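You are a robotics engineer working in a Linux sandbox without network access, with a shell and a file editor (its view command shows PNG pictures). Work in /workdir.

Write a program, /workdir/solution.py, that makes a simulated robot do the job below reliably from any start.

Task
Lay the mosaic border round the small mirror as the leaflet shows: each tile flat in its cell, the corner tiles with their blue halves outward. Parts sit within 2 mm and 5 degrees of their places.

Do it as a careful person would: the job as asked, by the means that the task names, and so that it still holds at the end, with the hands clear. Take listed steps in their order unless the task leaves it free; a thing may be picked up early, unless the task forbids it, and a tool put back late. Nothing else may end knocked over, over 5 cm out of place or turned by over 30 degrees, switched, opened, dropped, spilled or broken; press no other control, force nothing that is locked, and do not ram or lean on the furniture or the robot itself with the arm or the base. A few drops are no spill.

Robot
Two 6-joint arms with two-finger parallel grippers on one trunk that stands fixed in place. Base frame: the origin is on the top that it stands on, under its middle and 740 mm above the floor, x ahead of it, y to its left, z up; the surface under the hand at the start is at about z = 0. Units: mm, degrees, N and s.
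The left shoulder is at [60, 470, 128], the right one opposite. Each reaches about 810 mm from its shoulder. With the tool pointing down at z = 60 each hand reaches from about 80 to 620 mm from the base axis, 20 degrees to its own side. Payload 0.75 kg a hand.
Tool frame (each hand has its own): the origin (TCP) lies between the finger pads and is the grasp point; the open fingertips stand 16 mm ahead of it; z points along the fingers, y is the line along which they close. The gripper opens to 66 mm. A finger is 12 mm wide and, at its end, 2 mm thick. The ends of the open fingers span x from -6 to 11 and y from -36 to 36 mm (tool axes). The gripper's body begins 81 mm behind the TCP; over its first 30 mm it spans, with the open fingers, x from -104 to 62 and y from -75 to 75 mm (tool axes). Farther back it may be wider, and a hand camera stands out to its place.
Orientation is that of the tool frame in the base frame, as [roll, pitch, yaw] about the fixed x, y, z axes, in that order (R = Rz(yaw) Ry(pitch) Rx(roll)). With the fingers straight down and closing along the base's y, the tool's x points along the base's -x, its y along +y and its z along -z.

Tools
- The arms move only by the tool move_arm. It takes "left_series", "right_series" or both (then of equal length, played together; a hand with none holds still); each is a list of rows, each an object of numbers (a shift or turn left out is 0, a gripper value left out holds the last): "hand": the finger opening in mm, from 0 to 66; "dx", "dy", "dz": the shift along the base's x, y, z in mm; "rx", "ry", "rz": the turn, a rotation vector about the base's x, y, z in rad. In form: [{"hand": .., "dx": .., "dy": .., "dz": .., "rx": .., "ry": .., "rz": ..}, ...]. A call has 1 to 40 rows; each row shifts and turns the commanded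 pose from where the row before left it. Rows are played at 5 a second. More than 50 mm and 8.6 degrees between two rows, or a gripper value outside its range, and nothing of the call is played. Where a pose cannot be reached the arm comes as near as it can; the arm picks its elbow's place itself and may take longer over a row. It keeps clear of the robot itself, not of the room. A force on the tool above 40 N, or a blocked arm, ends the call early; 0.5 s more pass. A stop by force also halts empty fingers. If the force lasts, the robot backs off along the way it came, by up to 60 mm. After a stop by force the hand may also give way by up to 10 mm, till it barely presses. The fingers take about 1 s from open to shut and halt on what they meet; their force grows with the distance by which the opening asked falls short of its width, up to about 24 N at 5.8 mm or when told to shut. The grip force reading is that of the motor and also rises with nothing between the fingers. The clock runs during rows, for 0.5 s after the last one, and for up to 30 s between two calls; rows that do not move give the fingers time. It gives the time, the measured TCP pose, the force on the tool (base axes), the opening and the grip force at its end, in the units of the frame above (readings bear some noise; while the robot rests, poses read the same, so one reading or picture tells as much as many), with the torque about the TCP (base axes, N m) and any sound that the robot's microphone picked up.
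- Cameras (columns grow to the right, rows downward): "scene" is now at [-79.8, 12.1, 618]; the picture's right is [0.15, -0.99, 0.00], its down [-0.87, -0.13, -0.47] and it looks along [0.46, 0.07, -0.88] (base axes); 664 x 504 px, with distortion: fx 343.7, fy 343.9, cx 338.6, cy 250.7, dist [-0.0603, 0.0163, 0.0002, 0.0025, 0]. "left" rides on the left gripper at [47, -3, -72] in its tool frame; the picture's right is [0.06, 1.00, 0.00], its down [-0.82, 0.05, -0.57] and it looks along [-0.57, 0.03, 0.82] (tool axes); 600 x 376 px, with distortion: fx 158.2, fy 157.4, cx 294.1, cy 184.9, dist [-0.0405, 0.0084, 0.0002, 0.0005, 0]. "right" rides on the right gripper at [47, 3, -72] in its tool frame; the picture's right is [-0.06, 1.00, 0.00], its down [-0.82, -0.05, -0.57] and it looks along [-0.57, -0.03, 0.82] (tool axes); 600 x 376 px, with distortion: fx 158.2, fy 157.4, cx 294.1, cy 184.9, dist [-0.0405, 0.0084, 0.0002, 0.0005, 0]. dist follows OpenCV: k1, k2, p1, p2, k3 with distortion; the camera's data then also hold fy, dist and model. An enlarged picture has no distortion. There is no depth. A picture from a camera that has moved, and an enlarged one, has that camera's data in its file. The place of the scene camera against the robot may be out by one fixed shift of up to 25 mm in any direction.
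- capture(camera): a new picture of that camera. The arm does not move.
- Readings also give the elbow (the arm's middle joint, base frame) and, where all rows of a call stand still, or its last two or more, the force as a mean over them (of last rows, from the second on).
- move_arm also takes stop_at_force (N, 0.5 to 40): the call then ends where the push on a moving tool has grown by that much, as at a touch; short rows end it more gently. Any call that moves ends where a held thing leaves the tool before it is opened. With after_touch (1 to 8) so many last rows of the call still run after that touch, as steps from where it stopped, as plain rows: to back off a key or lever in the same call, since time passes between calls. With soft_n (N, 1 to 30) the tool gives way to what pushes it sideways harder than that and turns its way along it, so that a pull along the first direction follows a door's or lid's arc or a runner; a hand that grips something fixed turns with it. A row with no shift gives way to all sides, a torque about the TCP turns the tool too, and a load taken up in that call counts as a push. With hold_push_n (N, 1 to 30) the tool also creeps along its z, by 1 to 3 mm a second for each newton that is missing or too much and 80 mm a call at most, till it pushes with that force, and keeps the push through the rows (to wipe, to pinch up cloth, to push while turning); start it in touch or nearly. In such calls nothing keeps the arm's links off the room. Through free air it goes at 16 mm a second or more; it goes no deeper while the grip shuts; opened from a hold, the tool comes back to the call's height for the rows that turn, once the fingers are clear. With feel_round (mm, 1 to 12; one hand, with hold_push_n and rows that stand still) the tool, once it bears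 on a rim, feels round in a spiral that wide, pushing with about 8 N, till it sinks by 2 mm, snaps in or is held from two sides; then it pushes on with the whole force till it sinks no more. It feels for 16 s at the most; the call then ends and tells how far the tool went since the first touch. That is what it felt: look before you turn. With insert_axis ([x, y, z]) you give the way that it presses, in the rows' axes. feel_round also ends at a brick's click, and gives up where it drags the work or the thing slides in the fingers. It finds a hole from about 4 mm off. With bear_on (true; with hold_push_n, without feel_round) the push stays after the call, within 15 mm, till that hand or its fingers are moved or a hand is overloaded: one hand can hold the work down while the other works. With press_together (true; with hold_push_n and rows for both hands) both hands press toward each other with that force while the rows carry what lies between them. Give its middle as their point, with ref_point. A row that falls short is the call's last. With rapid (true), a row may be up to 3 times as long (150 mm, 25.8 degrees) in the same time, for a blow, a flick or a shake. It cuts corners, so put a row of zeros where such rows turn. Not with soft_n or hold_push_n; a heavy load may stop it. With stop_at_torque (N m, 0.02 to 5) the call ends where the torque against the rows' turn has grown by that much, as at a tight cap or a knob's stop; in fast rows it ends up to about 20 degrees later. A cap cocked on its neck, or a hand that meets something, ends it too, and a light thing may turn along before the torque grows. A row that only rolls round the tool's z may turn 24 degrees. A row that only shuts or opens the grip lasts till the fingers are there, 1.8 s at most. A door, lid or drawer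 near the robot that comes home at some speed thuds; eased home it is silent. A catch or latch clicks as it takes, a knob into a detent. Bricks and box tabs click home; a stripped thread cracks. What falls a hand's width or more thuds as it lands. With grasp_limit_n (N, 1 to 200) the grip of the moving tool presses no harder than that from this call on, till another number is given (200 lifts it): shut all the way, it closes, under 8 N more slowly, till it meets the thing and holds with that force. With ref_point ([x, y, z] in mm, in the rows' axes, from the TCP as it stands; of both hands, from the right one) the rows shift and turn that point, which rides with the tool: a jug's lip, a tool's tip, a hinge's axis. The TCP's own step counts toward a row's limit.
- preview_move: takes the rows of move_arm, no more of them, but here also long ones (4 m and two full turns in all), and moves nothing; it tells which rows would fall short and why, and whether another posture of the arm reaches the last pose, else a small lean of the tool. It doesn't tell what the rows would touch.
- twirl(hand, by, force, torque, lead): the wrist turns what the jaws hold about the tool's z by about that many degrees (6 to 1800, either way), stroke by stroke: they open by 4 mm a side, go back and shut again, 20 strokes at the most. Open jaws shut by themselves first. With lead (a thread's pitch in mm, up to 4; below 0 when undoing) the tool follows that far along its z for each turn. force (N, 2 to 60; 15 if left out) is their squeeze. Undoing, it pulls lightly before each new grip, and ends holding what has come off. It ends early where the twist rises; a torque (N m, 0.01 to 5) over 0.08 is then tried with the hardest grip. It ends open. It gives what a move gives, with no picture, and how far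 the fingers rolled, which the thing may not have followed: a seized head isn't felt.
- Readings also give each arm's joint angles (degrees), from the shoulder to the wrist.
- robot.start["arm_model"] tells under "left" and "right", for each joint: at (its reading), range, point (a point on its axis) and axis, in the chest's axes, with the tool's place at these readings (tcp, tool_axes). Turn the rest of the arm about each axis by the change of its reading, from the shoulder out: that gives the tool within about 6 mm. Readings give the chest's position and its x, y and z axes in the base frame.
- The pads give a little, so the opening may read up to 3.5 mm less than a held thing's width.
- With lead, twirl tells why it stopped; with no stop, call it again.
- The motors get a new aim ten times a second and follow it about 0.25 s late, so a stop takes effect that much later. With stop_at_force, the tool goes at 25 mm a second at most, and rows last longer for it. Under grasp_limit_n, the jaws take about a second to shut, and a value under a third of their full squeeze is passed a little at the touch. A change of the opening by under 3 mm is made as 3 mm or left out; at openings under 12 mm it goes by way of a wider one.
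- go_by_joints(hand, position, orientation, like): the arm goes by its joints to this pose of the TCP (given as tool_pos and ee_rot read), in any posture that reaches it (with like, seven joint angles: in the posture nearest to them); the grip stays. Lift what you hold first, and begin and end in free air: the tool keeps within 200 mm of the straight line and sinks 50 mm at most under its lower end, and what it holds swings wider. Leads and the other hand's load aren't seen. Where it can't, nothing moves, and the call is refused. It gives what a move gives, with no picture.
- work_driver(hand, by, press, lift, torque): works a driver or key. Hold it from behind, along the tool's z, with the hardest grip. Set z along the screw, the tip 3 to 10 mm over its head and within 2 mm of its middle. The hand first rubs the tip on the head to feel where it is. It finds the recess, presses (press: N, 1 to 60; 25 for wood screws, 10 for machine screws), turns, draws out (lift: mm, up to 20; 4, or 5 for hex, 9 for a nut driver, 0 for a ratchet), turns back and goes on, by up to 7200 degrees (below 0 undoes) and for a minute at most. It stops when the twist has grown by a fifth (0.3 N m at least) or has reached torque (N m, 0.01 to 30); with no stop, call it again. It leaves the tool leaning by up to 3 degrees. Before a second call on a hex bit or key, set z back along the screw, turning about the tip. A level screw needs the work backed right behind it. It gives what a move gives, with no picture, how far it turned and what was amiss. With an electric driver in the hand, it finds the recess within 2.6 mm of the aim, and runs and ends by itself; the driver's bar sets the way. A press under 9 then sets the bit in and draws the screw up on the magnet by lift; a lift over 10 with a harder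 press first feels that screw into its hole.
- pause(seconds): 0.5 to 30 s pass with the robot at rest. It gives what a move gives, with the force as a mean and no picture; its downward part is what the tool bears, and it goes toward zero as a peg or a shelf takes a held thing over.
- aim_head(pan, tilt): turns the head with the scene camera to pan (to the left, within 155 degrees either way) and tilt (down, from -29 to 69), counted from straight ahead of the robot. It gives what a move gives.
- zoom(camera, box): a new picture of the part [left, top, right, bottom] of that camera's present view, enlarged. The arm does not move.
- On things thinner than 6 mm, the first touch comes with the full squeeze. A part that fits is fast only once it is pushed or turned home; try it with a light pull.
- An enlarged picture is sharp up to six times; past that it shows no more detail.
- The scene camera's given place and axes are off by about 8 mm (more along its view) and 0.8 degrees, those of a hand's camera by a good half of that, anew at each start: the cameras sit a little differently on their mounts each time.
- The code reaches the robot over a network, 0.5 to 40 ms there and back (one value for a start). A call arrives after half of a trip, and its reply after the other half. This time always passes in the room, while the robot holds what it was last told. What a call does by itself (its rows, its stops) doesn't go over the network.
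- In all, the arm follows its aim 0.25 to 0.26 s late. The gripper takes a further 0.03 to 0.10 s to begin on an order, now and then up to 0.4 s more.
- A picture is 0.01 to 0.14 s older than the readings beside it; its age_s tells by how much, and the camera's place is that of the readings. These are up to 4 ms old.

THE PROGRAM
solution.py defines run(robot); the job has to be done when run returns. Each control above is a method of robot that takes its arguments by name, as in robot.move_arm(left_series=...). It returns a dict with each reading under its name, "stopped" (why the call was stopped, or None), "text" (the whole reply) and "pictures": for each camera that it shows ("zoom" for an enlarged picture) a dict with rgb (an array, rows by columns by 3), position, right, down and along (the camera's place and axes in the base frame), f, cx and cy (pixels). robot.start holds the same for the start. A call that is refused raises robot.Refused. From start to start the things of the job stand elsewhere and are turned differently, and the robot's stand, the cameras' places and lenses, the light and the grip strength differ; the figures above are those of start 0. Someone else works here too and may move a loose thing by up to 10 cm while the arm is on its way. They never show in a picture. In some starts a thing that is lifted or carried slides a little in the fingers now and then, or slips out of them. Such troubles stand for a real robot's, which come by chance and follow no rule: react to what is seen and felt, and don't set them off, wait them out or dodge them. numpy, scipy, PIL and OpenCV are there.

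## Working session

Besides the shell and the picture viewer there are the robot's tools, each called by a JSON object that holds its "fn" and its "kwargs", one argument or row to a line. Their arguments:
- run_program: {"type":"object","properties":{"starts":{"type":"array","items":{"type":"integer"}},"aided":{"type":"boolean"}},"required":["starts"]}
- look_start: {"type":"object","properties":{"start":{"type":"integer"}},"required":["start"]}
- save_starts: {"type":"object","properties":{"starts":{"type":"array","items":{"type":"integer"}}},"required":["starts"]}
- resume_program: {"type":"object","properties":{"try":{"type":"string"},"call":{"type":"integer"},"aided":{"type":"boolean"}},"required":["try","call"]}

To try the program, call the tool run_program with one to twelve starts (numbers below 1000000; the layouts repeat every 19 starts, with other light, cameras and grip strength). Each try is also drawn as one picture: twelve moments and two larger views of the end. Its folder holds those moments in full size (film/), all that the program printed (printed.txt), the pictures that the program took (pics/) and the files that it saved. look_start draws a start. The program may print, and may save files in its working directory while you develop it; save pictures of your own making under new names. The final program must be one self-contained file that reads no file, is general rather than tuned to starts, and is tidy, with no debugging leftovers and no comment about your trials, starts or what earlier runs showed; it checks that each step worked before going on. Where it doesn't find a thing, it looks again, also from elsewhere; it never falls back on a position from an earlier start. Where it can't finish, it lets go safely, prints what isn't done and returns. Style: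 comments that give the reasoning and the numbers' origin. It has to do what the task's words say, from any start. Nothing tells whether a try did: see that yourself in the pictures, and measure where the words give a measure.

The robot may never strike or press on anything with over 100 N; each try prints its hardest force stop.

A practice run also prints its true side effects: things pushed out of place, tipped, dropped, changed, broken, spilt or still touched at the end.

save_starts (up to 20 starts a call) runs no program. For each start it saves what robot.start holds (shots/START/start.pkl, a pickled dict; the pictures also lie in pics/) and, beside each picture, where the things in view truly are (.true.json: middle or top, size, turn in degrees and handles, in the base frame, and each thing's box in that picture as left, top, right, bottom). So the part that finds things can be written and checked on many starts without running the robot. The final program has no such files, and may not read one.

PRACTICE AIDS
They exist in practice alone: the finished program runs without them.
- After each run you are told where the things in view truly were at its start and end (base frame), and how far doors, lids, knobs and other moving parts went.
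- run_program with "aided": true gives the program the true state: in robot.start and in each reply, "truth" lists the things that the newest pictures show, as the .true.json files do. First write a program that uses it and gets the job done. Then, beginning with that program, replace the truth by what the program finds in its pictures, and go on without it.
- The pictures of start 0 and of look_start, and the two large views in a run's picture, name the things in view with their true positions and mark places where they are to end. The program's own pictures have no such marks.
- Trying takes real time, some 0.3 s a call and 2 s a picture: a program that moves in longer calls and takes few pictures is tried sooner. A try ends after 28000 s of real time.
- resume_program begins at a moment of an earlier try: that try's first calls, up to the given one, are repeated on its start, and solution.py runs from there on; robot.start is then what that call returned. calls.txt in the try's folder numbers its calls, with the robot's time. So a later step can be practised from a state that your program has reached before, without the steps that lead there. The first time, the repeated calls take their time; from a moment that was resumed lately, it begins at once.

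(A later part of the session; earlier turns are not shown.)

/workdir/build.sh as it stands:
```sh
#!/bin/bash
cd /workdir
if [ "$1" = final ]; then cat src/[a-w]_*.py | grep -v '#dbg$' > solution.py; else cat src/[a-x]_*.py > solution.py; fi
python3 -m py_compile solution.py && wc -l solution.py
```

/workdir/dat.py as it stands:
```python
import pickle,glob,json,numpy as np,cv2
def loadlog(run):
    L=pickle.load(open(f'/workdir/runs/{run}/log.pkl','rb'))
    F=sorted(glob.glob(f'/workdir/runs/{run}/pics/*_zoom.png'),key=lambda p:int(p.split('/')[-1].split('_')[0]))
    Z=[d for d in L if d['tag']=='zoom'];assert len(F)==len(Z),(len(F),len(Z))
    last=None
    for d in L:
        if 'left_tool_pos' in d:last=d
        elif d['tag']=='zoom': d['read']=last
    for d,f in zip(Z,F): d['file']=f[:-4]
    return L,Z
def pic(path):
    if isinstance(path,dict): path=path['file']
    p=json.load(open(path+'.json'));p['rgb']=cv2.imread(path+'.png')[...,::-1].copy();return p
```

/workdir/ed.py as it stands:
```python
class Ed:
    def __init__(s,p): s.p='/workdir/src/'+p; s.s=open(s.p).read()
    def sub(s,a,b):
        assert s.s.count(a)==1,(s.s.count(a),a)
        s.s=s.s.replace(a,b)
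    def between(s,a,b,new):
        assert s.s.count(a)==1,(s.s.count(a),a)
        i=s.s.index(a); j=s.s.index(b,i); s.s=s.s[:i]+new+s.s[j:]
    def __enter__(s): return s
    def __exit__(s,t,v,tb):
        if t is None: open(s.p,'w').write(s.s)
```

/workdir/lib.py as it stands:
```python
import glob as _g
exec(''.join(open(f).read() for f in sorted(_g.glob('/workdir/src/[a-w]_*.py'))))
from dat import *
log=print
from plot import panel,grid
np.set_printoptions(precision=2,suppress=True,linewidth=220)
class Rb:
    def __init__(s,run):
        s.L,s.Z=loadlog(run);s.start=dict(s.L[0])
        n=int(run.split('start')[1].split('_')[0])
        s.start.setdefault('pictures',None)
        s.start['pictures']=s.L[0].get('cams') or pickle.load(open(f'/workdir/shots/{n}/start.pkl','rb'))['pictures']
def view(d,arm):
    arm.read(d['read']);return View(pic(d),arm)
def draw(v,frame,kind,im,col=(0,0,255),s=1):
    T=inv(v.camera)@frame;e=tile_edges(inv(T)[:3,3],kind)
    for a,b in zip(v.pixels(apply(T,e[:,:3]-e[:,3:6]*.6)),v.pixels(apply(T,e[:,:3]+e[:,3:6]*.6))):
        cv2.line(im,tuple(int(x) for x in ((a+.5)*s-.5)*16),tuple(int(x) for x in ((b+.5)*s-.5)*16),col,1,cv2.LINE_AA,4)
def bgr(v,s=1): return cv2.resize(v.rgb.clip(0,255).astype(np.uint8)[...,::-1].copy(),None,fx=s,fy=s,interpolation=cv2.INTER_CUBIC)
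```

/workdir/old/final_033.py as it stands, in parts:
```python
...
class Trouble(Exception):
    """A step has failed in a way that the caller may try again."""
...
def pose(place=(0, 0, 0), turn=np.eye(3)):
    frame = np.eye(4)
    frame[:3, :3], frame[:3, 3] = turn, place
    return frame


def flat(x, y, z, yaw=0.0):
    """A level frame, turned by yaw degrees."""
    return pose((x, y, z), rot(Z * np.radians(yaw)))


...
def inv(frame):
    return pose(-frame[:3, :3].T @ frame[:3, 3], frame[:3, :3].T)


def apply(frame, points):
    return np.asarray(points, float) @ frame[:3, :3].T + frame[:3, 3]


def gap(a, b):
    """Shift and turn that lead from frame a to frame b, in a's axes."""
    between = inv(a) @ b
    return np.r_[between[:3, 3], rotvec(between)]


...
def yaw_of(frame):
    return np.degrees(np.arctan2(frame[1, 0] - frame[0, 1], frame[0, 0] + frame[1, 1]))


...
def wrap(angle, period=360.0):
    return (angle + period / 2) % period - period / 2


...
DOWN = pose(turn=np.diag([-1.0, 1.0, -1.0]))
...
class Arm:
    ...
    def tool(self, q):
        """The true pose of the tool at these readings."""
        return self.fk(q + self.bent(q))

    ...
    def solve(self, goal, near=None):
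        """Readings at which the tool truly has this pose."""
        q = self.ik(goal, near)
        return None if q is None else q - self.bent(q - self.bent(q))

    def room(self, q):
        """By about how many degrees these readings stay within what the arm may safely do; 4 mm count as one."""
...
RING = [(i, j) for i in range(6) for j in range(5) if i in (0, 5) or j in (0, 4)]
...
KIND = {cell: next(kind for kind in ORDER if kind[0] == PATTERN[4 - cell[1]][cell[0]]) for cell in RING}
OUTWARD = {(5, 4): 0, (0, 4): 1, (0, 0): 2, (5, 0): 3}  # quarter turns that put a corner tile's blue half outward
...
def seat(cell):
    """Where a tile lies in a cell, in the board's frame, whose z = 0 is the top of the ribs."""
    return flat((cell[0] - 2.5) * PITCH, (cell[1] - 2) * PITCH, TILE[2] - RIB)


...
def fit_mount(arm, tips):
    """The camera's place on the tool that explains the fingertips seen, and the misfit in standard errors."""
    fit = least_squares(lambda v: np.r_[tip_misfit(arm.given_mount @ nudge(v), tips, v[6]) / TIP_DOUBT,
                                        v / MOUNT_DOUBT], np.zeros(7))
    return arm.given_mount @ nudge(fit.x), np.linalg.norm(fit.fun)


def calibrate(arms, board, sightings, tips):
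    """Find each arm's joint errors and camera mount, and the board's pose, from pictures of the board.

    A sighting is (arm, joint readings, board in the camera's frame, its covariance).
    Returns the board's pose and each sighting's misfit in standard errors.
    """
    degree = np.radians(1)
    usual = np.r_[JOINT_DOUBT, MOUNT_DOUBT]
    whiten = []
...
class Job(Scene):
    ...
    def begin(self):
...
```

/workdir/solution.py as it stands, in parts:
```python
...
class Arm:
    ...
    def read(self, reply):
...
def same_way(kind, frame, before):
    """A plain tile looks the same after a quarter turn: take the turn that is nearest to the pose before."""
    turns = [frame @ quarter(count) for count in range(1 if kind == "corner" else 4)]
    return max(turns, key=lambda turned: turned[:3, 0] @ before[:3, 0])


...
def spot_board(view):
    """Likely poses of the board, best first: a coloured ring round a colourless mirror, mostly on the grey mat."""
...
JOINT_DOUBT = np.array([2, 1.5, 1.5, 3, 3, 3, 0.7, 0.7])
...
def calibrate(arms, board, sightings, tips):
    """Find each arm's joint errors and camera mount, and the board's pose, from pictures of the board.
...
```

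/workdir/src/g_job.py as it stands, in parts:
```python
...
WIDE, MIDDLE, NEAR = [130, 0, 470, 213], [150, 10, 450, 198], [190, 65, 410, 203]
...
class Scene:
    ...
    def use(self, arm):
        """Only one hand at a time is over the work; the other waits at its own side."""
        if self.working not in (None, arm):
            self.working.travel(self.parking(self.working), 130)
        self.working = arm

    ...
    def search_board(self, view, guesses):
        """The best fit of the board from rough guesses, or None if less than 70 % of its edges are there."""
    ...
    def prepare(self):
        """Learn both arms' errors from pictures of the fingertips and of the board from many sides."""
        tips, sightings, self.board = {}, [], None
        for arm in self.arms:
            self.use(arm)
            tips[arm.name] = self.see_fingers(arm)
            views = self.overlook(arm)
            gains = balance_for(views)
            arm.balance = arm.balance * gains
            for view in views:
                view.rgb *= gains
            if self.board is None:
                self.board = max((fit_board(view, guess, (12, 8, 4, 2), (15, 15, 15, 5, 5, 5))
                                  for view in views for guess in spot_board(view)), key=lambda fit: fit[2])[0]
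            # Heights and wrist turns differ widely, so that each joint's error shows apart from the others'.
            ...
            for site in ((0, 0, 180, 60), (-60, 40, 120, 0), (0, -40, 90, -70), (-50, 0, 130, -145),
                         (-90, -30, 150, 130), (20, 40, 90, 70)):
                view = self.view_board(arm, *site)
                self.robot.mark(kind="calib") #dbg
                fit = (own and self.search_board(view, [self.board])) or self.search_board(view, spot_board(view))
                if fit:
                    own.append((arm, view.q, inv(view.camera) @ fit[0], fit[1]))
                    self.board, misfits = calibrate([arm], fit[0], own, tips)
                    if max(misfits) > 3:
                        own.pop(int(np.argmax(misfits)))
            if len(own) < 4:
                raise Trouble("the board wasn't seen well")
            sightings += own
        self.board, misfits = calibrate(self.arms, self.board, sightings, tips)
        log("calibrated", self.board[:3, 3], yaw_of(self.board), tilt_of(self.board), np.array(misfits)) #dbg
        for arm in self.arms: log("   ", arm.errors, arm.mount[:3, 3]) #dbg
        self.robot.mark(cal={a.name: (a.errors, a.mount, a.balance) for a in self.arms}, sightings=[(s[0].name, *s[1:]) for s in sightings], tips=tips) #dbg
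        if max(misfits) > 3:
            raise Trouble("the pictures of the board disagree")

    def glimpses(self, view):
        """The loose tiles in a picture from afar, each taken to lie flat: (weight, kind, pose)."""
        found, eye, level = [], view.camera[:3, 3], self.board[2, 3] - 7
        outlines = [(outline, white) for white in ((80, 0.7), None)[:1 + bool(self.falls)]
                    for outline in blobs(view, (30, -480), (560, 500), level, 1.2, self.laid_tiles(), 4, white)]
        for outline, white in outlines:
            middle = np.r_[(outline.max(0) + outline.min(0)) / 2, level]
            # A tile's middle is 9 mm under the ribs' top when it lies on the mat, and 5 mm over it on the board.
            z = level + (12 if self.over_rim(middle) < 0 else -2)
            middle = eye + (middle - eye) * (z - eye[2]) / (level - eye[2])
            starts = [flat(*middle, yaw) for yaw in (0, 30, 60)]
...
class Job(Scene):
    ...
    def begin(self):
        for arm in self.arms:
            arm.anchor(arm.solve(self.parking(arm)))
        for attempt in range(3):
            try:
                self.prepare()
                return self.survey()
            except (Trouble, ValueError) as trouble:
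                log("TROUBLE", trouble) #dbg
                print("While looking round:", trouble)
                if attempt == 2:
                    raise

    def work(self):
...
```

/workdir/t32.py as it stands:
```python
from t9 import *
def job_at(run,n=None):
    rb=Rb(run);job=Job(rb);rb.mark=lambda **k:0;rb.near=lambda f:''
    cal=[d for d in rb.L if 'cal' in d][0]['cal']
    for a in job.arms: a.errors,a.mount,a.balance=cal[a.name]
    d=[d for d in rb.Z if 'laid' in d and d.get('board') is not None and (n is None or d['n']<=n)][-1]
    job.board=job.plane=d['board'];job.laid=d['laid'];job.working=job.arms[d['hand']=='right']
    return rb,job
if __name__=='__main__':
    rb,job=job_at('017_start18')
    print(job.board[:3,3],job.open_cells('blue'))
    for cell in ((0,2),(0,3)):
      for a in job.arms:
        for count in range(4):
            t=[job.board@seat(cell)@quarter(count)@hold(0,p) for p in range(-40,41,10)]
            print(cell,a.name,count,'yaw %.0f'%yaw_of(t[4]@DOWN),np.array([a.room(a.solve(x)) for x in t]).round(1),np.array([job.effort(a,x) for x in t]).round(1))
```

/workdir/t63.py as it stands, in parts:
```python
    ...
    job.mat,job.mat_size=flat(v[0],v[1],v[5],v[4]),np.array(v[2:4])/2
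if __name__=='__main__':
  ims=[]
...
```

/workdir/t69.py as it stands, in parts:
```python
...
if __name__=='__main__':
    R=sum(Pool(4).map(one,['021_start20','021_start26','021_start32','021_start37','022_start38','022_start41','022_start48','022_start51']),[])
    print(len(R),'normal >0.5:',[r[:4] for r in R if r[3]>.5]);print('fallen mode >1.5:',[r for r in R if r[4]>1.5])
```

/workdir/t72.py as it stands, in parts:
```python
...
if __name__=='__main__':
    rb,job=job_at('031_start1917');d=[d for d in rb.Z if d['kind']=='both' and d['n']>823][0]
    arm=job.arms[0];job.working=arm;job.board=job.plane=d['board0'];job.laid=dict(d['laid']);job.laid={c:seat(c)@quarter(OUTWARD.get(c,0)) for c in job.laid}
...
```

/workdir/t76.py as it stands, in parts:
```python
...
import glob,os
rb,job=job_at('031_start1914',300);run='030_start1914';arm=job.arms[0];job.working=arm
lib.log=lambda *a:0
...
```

View /tmp/b.png

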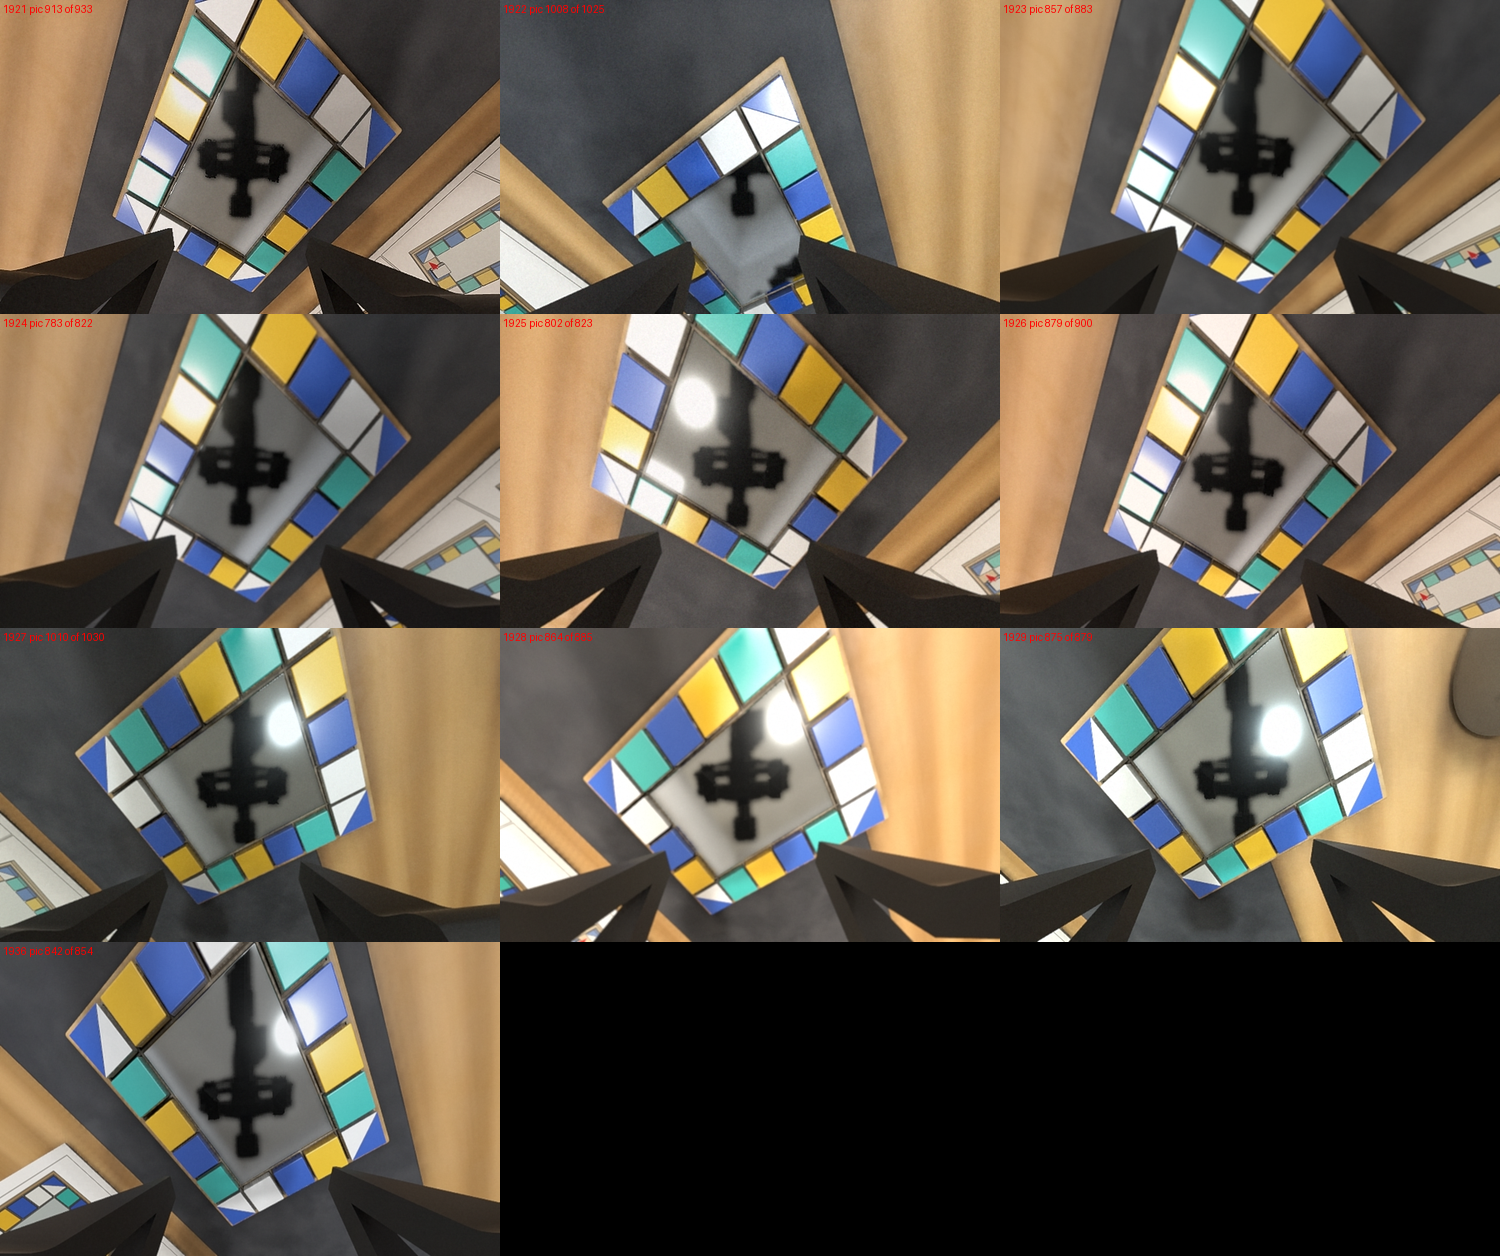

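View /tmp/a.png

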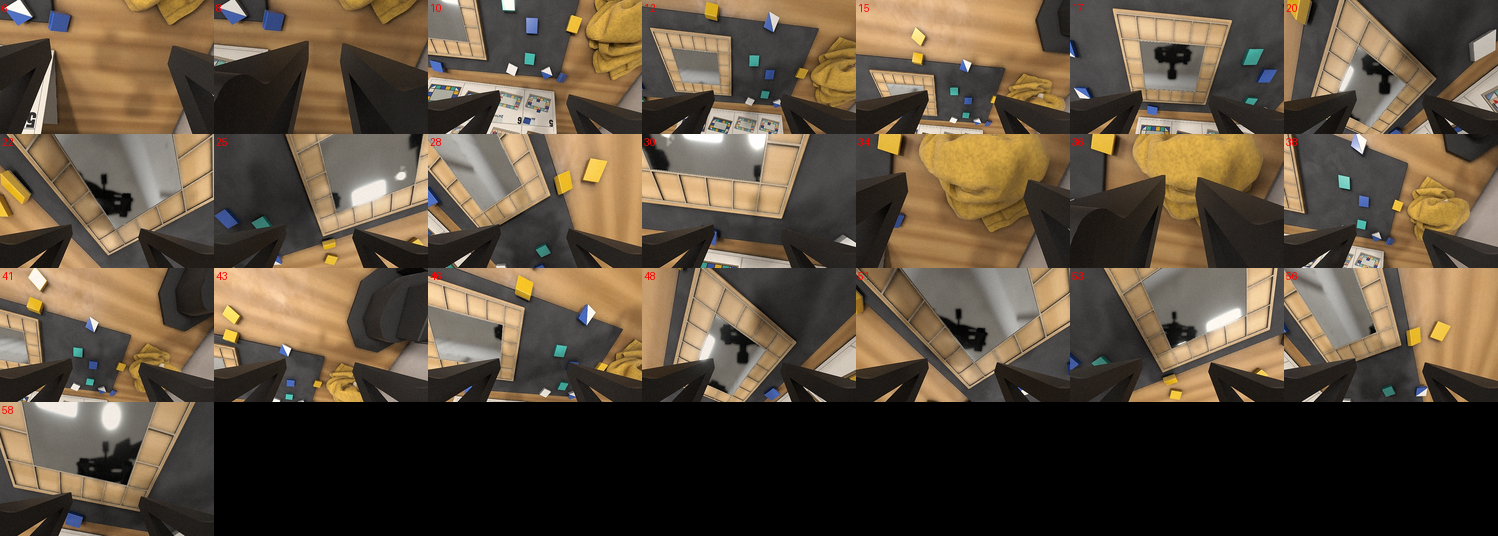

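```bash
cd /workdir
cat > t78.py <<'EOF'
from lib import *
import sys,re
def check(text):
    for line in text.strip().split('\n'):
        name,b,ts=line.split('|');x,y,yaw=map(float,b.split());B=flat(x,y,24,yaw);worst=wy=0;bad=[];used=set()
        T=[t.split() for t in ts.split(';')]
        for k,tx,ty,ta in T:
            p=apply(inv(B),(float(tx),float(ty),24));c=min(RING,key=lambda c:np.linalg.norm(seat(c)[:2,3]-p[:2]));used.add(c)
            worst=max(worst,np.linalg.norm(seat(c)[:2,3]-p[:2]));wy=max(wy,abs(wrap(float(ta)-yaw,90)))
            if KIND[c][0]!=k: bad.append((k,c))
            if k=='c' and abs(wrap(float(ta)-yaw-90*OUTWARD[c]-180))>5: bad.append(('turn',c))
        print(name,len(T),'tiles in',len(used),'cells; worst %.1f mm %.0f deg'%(worst,wy),bad)
if __name__=='__main__': check('''
1921|335 8 -90|c 396 85 180;c 396 -70 90;c 272 -70 0;c 272 86 -90;t 397 54 90;y 304 86 0;b 335 -70 0;t 397 -39 -90;y 397 -7 90;b 397 23 0;w 367 86 -90;t 273 54 180;y 365 -70 180;b 273 -7 -1;t 272 -38 0
1922|335 58 -90|c 273 -19 0;c 397 135 180;c 397 -20 90;c 273 136 -90;t 273 12 0;y 397 43 -90;b 336 -19 180;t 397 12 180;y 304 136 90;b 336 136 -90;w 305 -19 0;t 273 104 -90;y 273 74 -90;b 397 74 0;y 365 -19 0
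1923|335 8 -90|c 396 -70 90;c 273 -69 0;c 396 86 -180;t 272 -38 -180;y 304 86 -90;b 273 -7 180;t 397 -39 0;y 397 -7 -90;b 335 86 0;w 366 86 -180;t 397 54 -180;y 366 -70 -90;b 397 24 180;t 273 55 0;b 334 -70 -180
1924|335 8 -90|c 273 86 -90;c 397 -70 90;c 273 -69 0;c 397 86 -180;t 397 55 90;y 304 86 90;b 273 -7 179;t 273 -39 0;y 273 24 89;b 335 86 180;w 366 85 -179;t 396 -38 90;y 396 -8 90;b 397 23 -90;t 272 54 0
1925|292 -7 176|c 210 -64 -3;c 219 60 -94;c 365 -74 86;c 373 50 177;t 250 58 176;y 311 54 176;b 303 -69 -4;t 334 -72 -4;y 371 19 87;b 370 -12 86;w 217 29 -93;t 241 -66 176;y 212 -32 -4;b 281 55 -4;t 342 52 176
1926|335 8 -90|c 397 86 -180;c 273 -70 0;c 397 -69 90;c 273 86 -90;t 397 54 -90;y 304 86 -90;b 334 86 0;t 396 -39 0;y 397 -7 180;b 396 24 180;w 366 86 90;t 273 54 0;y 272 23 0;b 273 -8 90;t 272 -38 90
1927|261 -5 -179|c 185 -69 1;c 182 55 -89;c 340 -65 91;c 337 59 -179;t 214 57 -89;y 184 -37 92;b 277 -67 -89;t 309 -66 1;y 338 28 -179;b 183 -6 91;w 183 25 91;t 216 -68 -89;y 246 -67 92;b 339 -2 -89;t 306 58 1
1928|301 4 2|c 222 64 -88;c 380 -56 92;c 225 -61 2;c 376 70 -178;t 253 65 -178;y 314 67 -88;b 318 -57 2;t 257 -60 92;y 377 38 92;b 223 2 92;w 222 33 -178;t 349 -56 2;y 288 -58 -178;b 284 66 -88;t 345 68 2
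1929|216 -14 -172|c 149 -87 8;c 131 36 -82;c 301 -64 98;c 283 59 -172;t 180 -82 -81;y 210 -78 -82;b 139 -26 8;t 270 -69 8;y 144 -56 -172;b 192 45 -82;w 135 5 98;t 252 53 -82;y 222 50 9;b 292 -2 8;t 162 40 98
1936|321 -30 -90|c 383 47 180;c 259 47 -90;c 382 -109 90;c 258 -107 0;t 383 16 -90;y 290 48 180;b 382 -15 -91;t 258 -77 -1;y 382 -45 0;b 321 -107 90;w 352 48 0;t 382 -77 -1;y 351 -108 89;b 320 48 90;t 259 16 -90
''')
EOF
python3 t78.py
cat > t77.py <<'EOF'
# the board is moved during calibration: how low does the hand really get, and how good is the result?
from t63 import *
import lib,copy,sys
from multiprocessing import Pool
def one(a):
    run,seed=a;rng=np.random.default_rng(seed);lib.log=lambda *a:0
    rb,job=job_at(run);d=[d for d in rb.L if 'cal' in d][0];true={x.name:copy.copy(x) for x in job.arms}
    W=dict(B=flat(*job.board[:2,3],24,yaw_of(job.board)),n=0,low=999,tries=0);when=int(rng.integers(1,12));size=rng.uniform(3,100)*(seed%6>0);ang=rng.uniform(0,6.3)
    spread={x.name:[s[3] for s in d['sightings'] if s[0]==x.name][0] for x in job.arms}
    class V:pass
    def mk(x):
        x.errors=np.zeros(8);x.mount=x.given_mount
        def travel(tool,height=None,grip=None):
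            q=x.solve(tool)
            if x.room(q)<-3: raise Trouble('reach')
            x.q=q;W['low']=min(W['low'],true[x.name].tool(q)[2,3]-16)
        def look(box):
            if W['n']==when: W['B']=pose(size*np.array([np.cos(ang),np.sin(ang),0]))@W['B']
            W['n']+=1;v=V();v.q=x.q;v.arm=x;v.camera=x.tool(x.q)@x.mount;t=true[x.name];v.seen=inv(t.tool(x.q+rng.normal(0,.02,6))@t.mount)@W['B'];return v
        x.travel,x.look=travel,look
    for x in job.arms: mk(x)
    def fingers(x):
        x.travel(flat(400,x.side*400,240)@DOWN);x.mount=fit_mount(x,d['tips'][x.name])[0];return d['tips'][x.name]
    def overlook(x):
        v=V();v.rgb=np.ones(3);v.arm=x;q=x.solve(flat(300,x.side*150,270)@DOWN);t=true[x.name];v.camera=x.tool(q)@x.mount;v.seen=inv(t.tool(q)@t.mount)@W['B'];W['tries']+=x.side>0;return [v]
    job.see_fingers,job.overlook,job.use,job.survey=fingers,overlook,lambda x:0,lambda:0
    for x in job.arms: x.anchor=lambda q:0
    job.search_board=lambda v,g:(v.camera@v.seen,spread[v.arm.name],100,100)
    lib.balance_for=lambda v:np.ones(3);lib.spot_board=lambda v:[0];lib.fit_board=lambda v,*a:(v.camera@v.seen,0,100,100);lib.print=lambda *a:0
    try: job.begin();ok=True
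    except Exception as e: ok=repr(e)[:40]
    err=max(np.linalg.norm(gap(x.tool(q),true[x.name].tool(q))[:3]) for x in job.arms for q in [true[x.name].solve(flat(300,x.side*100,50)@DOWN)])
    return run[4:],when,round(size),round(W['low']),W['tries'],ok,round(err,1)
if __name__=='__main__':
    R=Pool(4).map(one,[(r,s+100*i) for i,r in enumerate(('031_start1917','031_start1914','022_start41','021_start20')) for s in range(18)],1)
    print('unmoved: low',sorted(r[3] for r in R if r[2]==0),'err',sorted(float(r[6]) for r in R if r[2]==0),'tries',[int(r[4]) for r in R if r[2]==0])
    M=[r for r in R if r[2]];print('lowest fingertips',[(r[1],r[2],r[3]) for r in sorted(M,key=lambda r:r[3])[:8]]);print('worst result',[(r[1],r[2],float(r[6])) for r in sorted(M,key=lambda r:-r[6])[:8]]);print('failed',[r for r in R if r[5] is not True],'of',len(R))
EOF
time OMP_NUM_THREADS=1 timeout 550 python3 t77.py
```

```text
1921 15 tiles in 15 cells; worst 1.1 mm 1 deg []
1922 15 tiles in 15 cells; worst 1.1 mm 0 deg []
1923 15 tiles in 15 cells; worst 1.1 mm 0 deg []
1924 15 tiles in 15 cells; worst 1.1 mm 1 deg []
1925 15 tiles in 15 cells; worst 0.9 mm 1 deg []
1926 15 tiles in 15 cells; worst 1.1 mm 0 deg []
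1927 15 tiles in 15 cells; worst 1.7 mm 1 deg []
1928 15 tiles in 15 cells; worst 1.4 mm 0 deg []
1929 15 tiles in 15 cells; worst 1.7 mm 1 deg []
1936 15 tiles in 15 cells; worst 1.8 mm 1 deg []
unmoved: low [73, 74, 74, 74, 74, 74, 74, 74, 74, 74, 74, 74] err [0.3, 0.3, 0.4, 0.4, 0.6, 0.6, 0.7, 0.8, 0.8, 1.0, 1.1, 1.1] tries [1, 1, 1, 1, 1, 1, 1, 1, 1, 1, 1, 1]
lowest fingertips [(3, 85, 43), (9, 61, 46), (3, 46, 57), (4, 58, 63), (4, 48, 64), (3, 88, 65), (1, 67, 67), (10, 69, 67)]
worst result [(8, 88, 232.6), (6, 45, 35.1), (4, 36, 33.4), (4, 55, 27.9), (5, 31, 22.3), (7, 25, 21.7), (6, 41, 19.7), (6, 25, 16.9)]
failed [('start20', 8, 88, 73, 3, "Trouble('reach')", np.float64(232.6))] of 72
real	1m12.034s
user	2m21.444s
sys	0m0.217s
```

```bash
cd /workdir && cp -r src old/src_033; cat > /tmp/e1.py <<'EOF'
from ed import Ed
with Ed('g_job.py') as e:
    e.sub('''        tips, sightings, self.board = {}, [], None
        for arm in self.arms:
''','''        tips, sightings, self.board = {}, [], None
        for arm in self.arms:
            arm.errors = np.zeros(8)
        for arm in self.arms:
''')
    e.sub('''                    if max(misfits) > 3:
                        own.pop(int(np.argmax(misfits)))
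''','''                    if max(misfits) > 3 and len(own) > 1:
                        own.pop(int(np.argmax(misfits)))
                        self.board, _ = calibrate([arm], fit[0], own, tips)
                    # The hand is about to go low, so it must not trust joint errors far beyond the likely ones.
                    if (abs(arm.errors) > 4 * JOINT_DOUBT).any():
                        raise Trouble("the board has been moved")
''')
    e.sub('''            raise Trouble("the pictures of the board disagree")
''','''            raise Trouble("the pictures of the board disagree")
        # A shift of the board meanwhile may pass for errors of the joints, so the first picture is taken once more.
        # From the same posture the arm errs alike, and the two agree to about 1 mm.
        arm, q, seen, _ = sightings[0]
        self.use(arm)
        arm.travel(arm.tool(q), 130)
        before, view = arm.tool(q) @ arm.mount @ seen, arm.look(WIDE)
        fit = self.search_board(view, [before]) or self.search_board(view, spot_board(view))
        log("  repeat", fit and gap(before, same_way(None, fit[0], before))) #dbg
        if not fit or np.linalg.norm((fit[0] - before)[:2, 3]) > 4 or abs(wrap(yaw_of(inv(before) @ fit[0]), 180)) > 2:
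            raise Trouble("the board has been moved")
''')
    e.sub('''        for attempt in range(3):
            try:
                self.prepare()
''','''        for attempt in range(4):
            try:
                self.prepare()
''')
    e.sub('''                if attempt == 2:
                    raise
''','''                if attempt == 3:
                    raise
''')
EOF
PYTHONPATH=.:$PYTHONPATH python3 /tmp/e1.py && ./build.sh final && awk 'length>120 {print FILENAME": "FNR": "length}' solution.py; sed -i 's/range(18)/range(42)/' t77.py; time OMP_NUM_THREADS=1 timeout 550 python3 t77.py | cut -c1-420
python3 - <<'EOF'
import glob,re,numpy as np
E=[]
for f in glob.glob('/workdir/runs/0[23]*_start*/dbg.txt'):
    t=open(f).read().split('\n')
    for i,l in enumerate(t):
        if l.startswith('calibrated'):
            for k in (1,2): E.append([float(x) for x in re.search(r'\[([^\]]*)\]',t[i+k]).group(1).split()])
E=np.array(E);print(len(E),'real arms; largest error in doubts',(abs(E)/[2,1.5,1.5,3,3,3,.7,.7]).max(0).round(1))
EOF
```

```text
1859 solution.py
unmoved: low [73, 73, 73, 74, 74, 74, 74, 74, 74, 74, 74, 74, 74, 74, 74, 74, 74, 74, 74, 74, 74, 74, 74, 74, 74, 74, 74, 74] err [0.1, 0.2, 0.3, 0.3, 0.3, 0.4, 0.4, 0.4, 0.4, 0.4, 0.5, 0.5, 0.6, 0.6, 0.6, 0.6, 0.6, 0.7, 0.7, 0.7, 0.8, 0.8, 0.8, 0.8, 0.9, 1.0, 1.1, 1.1] tries [1, 1, 1, 1, 1, 1, 1, 1, 1, 1, 1, 1, 1, 1, 1, 1, 1, 1, 1, 1, 1, 1, 1, 1, 1, 1, 1, 1]
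lowest fingertips [(7, 10, 72), (10, 32, 73), (9, 26, 73), (8, 99, 73), (9, 23, 73), (10, 86, 73), (9, 19, 73), (1, 65, 73)]
worst result [(6, 3, 2.8), (6, 92, 1.9), (2, 59, 1.9), (6, 41, 1.5), (1, 67, 1.4), (6, 25, 1.4), (10, 45, 1.4), (7, 93, 1.3)]
failed [] of 168
74 real arms; largest error in doubts [1.  0.6 0.8 1.6 1.  1.8 0.9 0.4]
real	3m23.841s
user	6m41.999s
sys	0m0.258s
```

```bash
cd /workdir && cp solution.py old/final_034.py && cp -r src old/src_034 && wc -l solution.py && python3 -c "import ast;ast.parse(open('solution.py').read())" && diff old/final_033.py solution.py; cat t78.py; ls runs | tail -5
```

```text
1859 solution.py
1190a1191,1192
>             arm.errors = np.zeros(8)
>         for arm in self.arms:
1210c1212
<                     if max(misfits) > 3:
---
>                     if max(misfits) > 3 and len(own) > 1:
1211a1214,1217
>                         self.board, _ = calibrate([arm], fit[0], own, tips)
>                     # The hand is about to go low, so it must not trust joint errors far beyond the likely ones.
>                     if (abs(arm.errors) > 4 * JOINT_DOUBT).any():
>                         raise Trouble("the board has been moved")
1217a1224,1232
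>         # A shift of the board meanwhile may pass for errors of the joints, so the first picture is taken once more.
>         # From the same posture the arm errs alike, and the two agree to about 1 mm.
>         arm, q, seen, _ = sightings[0]
>         self.use(arm)
>         arm.travel(arm.tool(q), 130)
>         before, view = arm.tool(q) @ arm.mount @ seen, arm.look(WIDE)
>         fit = self.search_board(view, [before]) or self.search_board(view, spot_board(view))
>         if not fit or np.linalg.norm((fit[0] - before)[:2, 3]) > 4 or abs(wrap(yaw_of(inv(before) @ fit[0]), 180)) > 2:
>             raise Trouble("the board has been moved")
1789c1804
<         for attempt in range(3):
---
>         for attempt in range(4):
1795c1810
<                 if attempt == 2:
---
>                 if attempt == 3:
from lib import *
import sys,re
def check(text):
    for line in text.strip().split('\n'):
        name,b,ts=line.split('|');x,y,yaw=map(float,b.split());B=flat(x,y,24,yaw);worst=wy=0;bad=[];used=set()
        T=[t.split() for t in ts.split(';')]
        for k,tx,ty,ta in T:
            p=apply(inv(B),(float(tx),float(ty),24));c=min(RING,key=lambda c:np.linalg.norm(seat(c)[:2,3]-p[:2]));used.add(c)
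            worst=max(worst,np.linalg.norm(seat(c)[:2,3]-p[:2]));wy=max(wy,abs(wrap(float(ta)-yaw,90)))
            if KIND[c][0]!=k: bad.append((k,c))
            if k=='c' and abs(wrap(float(ta)-yaw-90*OUTWARD[c]-180))>5: bad.append(('turn',c))
        print(name,len(T),'tiles in',len(used),'cells; worst %.1f mm %.0f deg'%(worst,wy),bad)
if __name__=='__main__': check('''
1921|335 8 -90|c 396 85 180;c 396 -70 90;c 272 -70 0;c 272 86 -90;t 397 54 90;y 304 86 0;b 335 -70 0;t 397 -39 -90;y 397 -7 90;b 397 23 0;w 367 86 -90;t 273 54 180;y 365 -70 180;b 273 -7 -1;t 272 -38 0
1922|335 58 -90|c 273 -19 0;c 397 135 180;c 397 -20 90;c 273 136 -90;t 273 12 0;y 397 43 -90;b 336 -19 180;t 397 12 180;y 304 136 90;b 336 136 -90;w 305 -19 0;t 273 104 -90;y 273 74 -90;b 397 74 0;y 365 -19 0
1923|335 8 -90|c 396 -70 90;c 273 -69 0;c 396 86 -180;t 272 -38 -180;y 304 86 -90;b 273 -7 180;t 397 -39 0;y 397 -7 -90;b 335 86 0;w 366 86 -180;t 397 54 -180;y 366 -70 -90;b 397 24 180;t 273 55 0;b 334 -70 -180
1924|335 8 -90|c 273 86 -90;c 397 -70 90;c 273 -69 0;c 397 86 -180;t 397 55 90;y 304 86 90;b 273 -7 179;t 273 -39 0;y 273 24 89;b 335 86 180;w 366 85 -179;t 396 -38 90;y 396 -8 90;b 397 23 -90;t 272 54 0
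1925|292 -7 176|c 210 -64 -3;c 219 60 -94;c 365 -74 86;c 373 50 177;t 250 58 176;y 311 54 176;b 303 -69 -4;t 334 -72 -4;y 371 19 87;b 370 -12 86;w 217 29 -93;t 241 -66 176;y 212 -32 -4;b 281 55 -4;t 342 52 176
1926|335 8 -90|c 397 86 -180;c 273 -70 0;c 397 -69 90;c 273 86 -90;t 397 54 -90;y 304 86 -90;b 334 86 0;t 396 -39 0;y 397 -7 180;b 396 24 180;w 366 86 90;t 273 54 0;y 272 23 0;b 273 -8 90;t 272 -38 90
1927|261 -5 -179|c 185 -69 1;c 182 55 -89;c 340 -65 91;c 337 59 -179;t 214 57 -89;y 184 -37 92;b 277 -67 -89;t 309 -66 1;y 338 28 -179;b 183 -6 91;w 183 25 91;t 216 -68 -89;y 246 -67 92;b 339 -2 -89;t 306 58 1
1928|301 4 2|c 222 64 -88;c 380 -56 92;c 225 -61 2;c 376 70 -178;t 253 65 -178;y 314 67 -88;b 318 -57 2;t 257 -60 92;y 377 38 92;b 223 2 92;w 222 33 -178;t 349 -56 2;y 288 -58 -178;b 284 66 -88;t 345 68 2
1929|216 -14 -172|c 149 -87 8;c 131 36 -82;c 301 -64 98;c 283 59 -172;t 180 -82 -81;y 210 -78 -82;b 139 -26 8;t 270 -69 8;y 144 -56 -172;b 192 45 -82;w 135 5 98;t 252 53 -82;y 222 50 9;b 292 -2 8;t 162 40 98
1936|321 -30 -90|c 383 47 180;c 259 47 -90;c 382 -109 90;c 258 -107 0;t 383 16 -90;y 290 48 180;b 382 -15 -91;t 258 -77 -1;y 382 -45 0;b 321 -107 90;w 352 48 0;t 382 -77 -1;y 351 -108 89;b 320 48 90;t 259 16 -90
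''')
033_start1926
033_start1927
033_start1928
033_start1929
033_start1936
```

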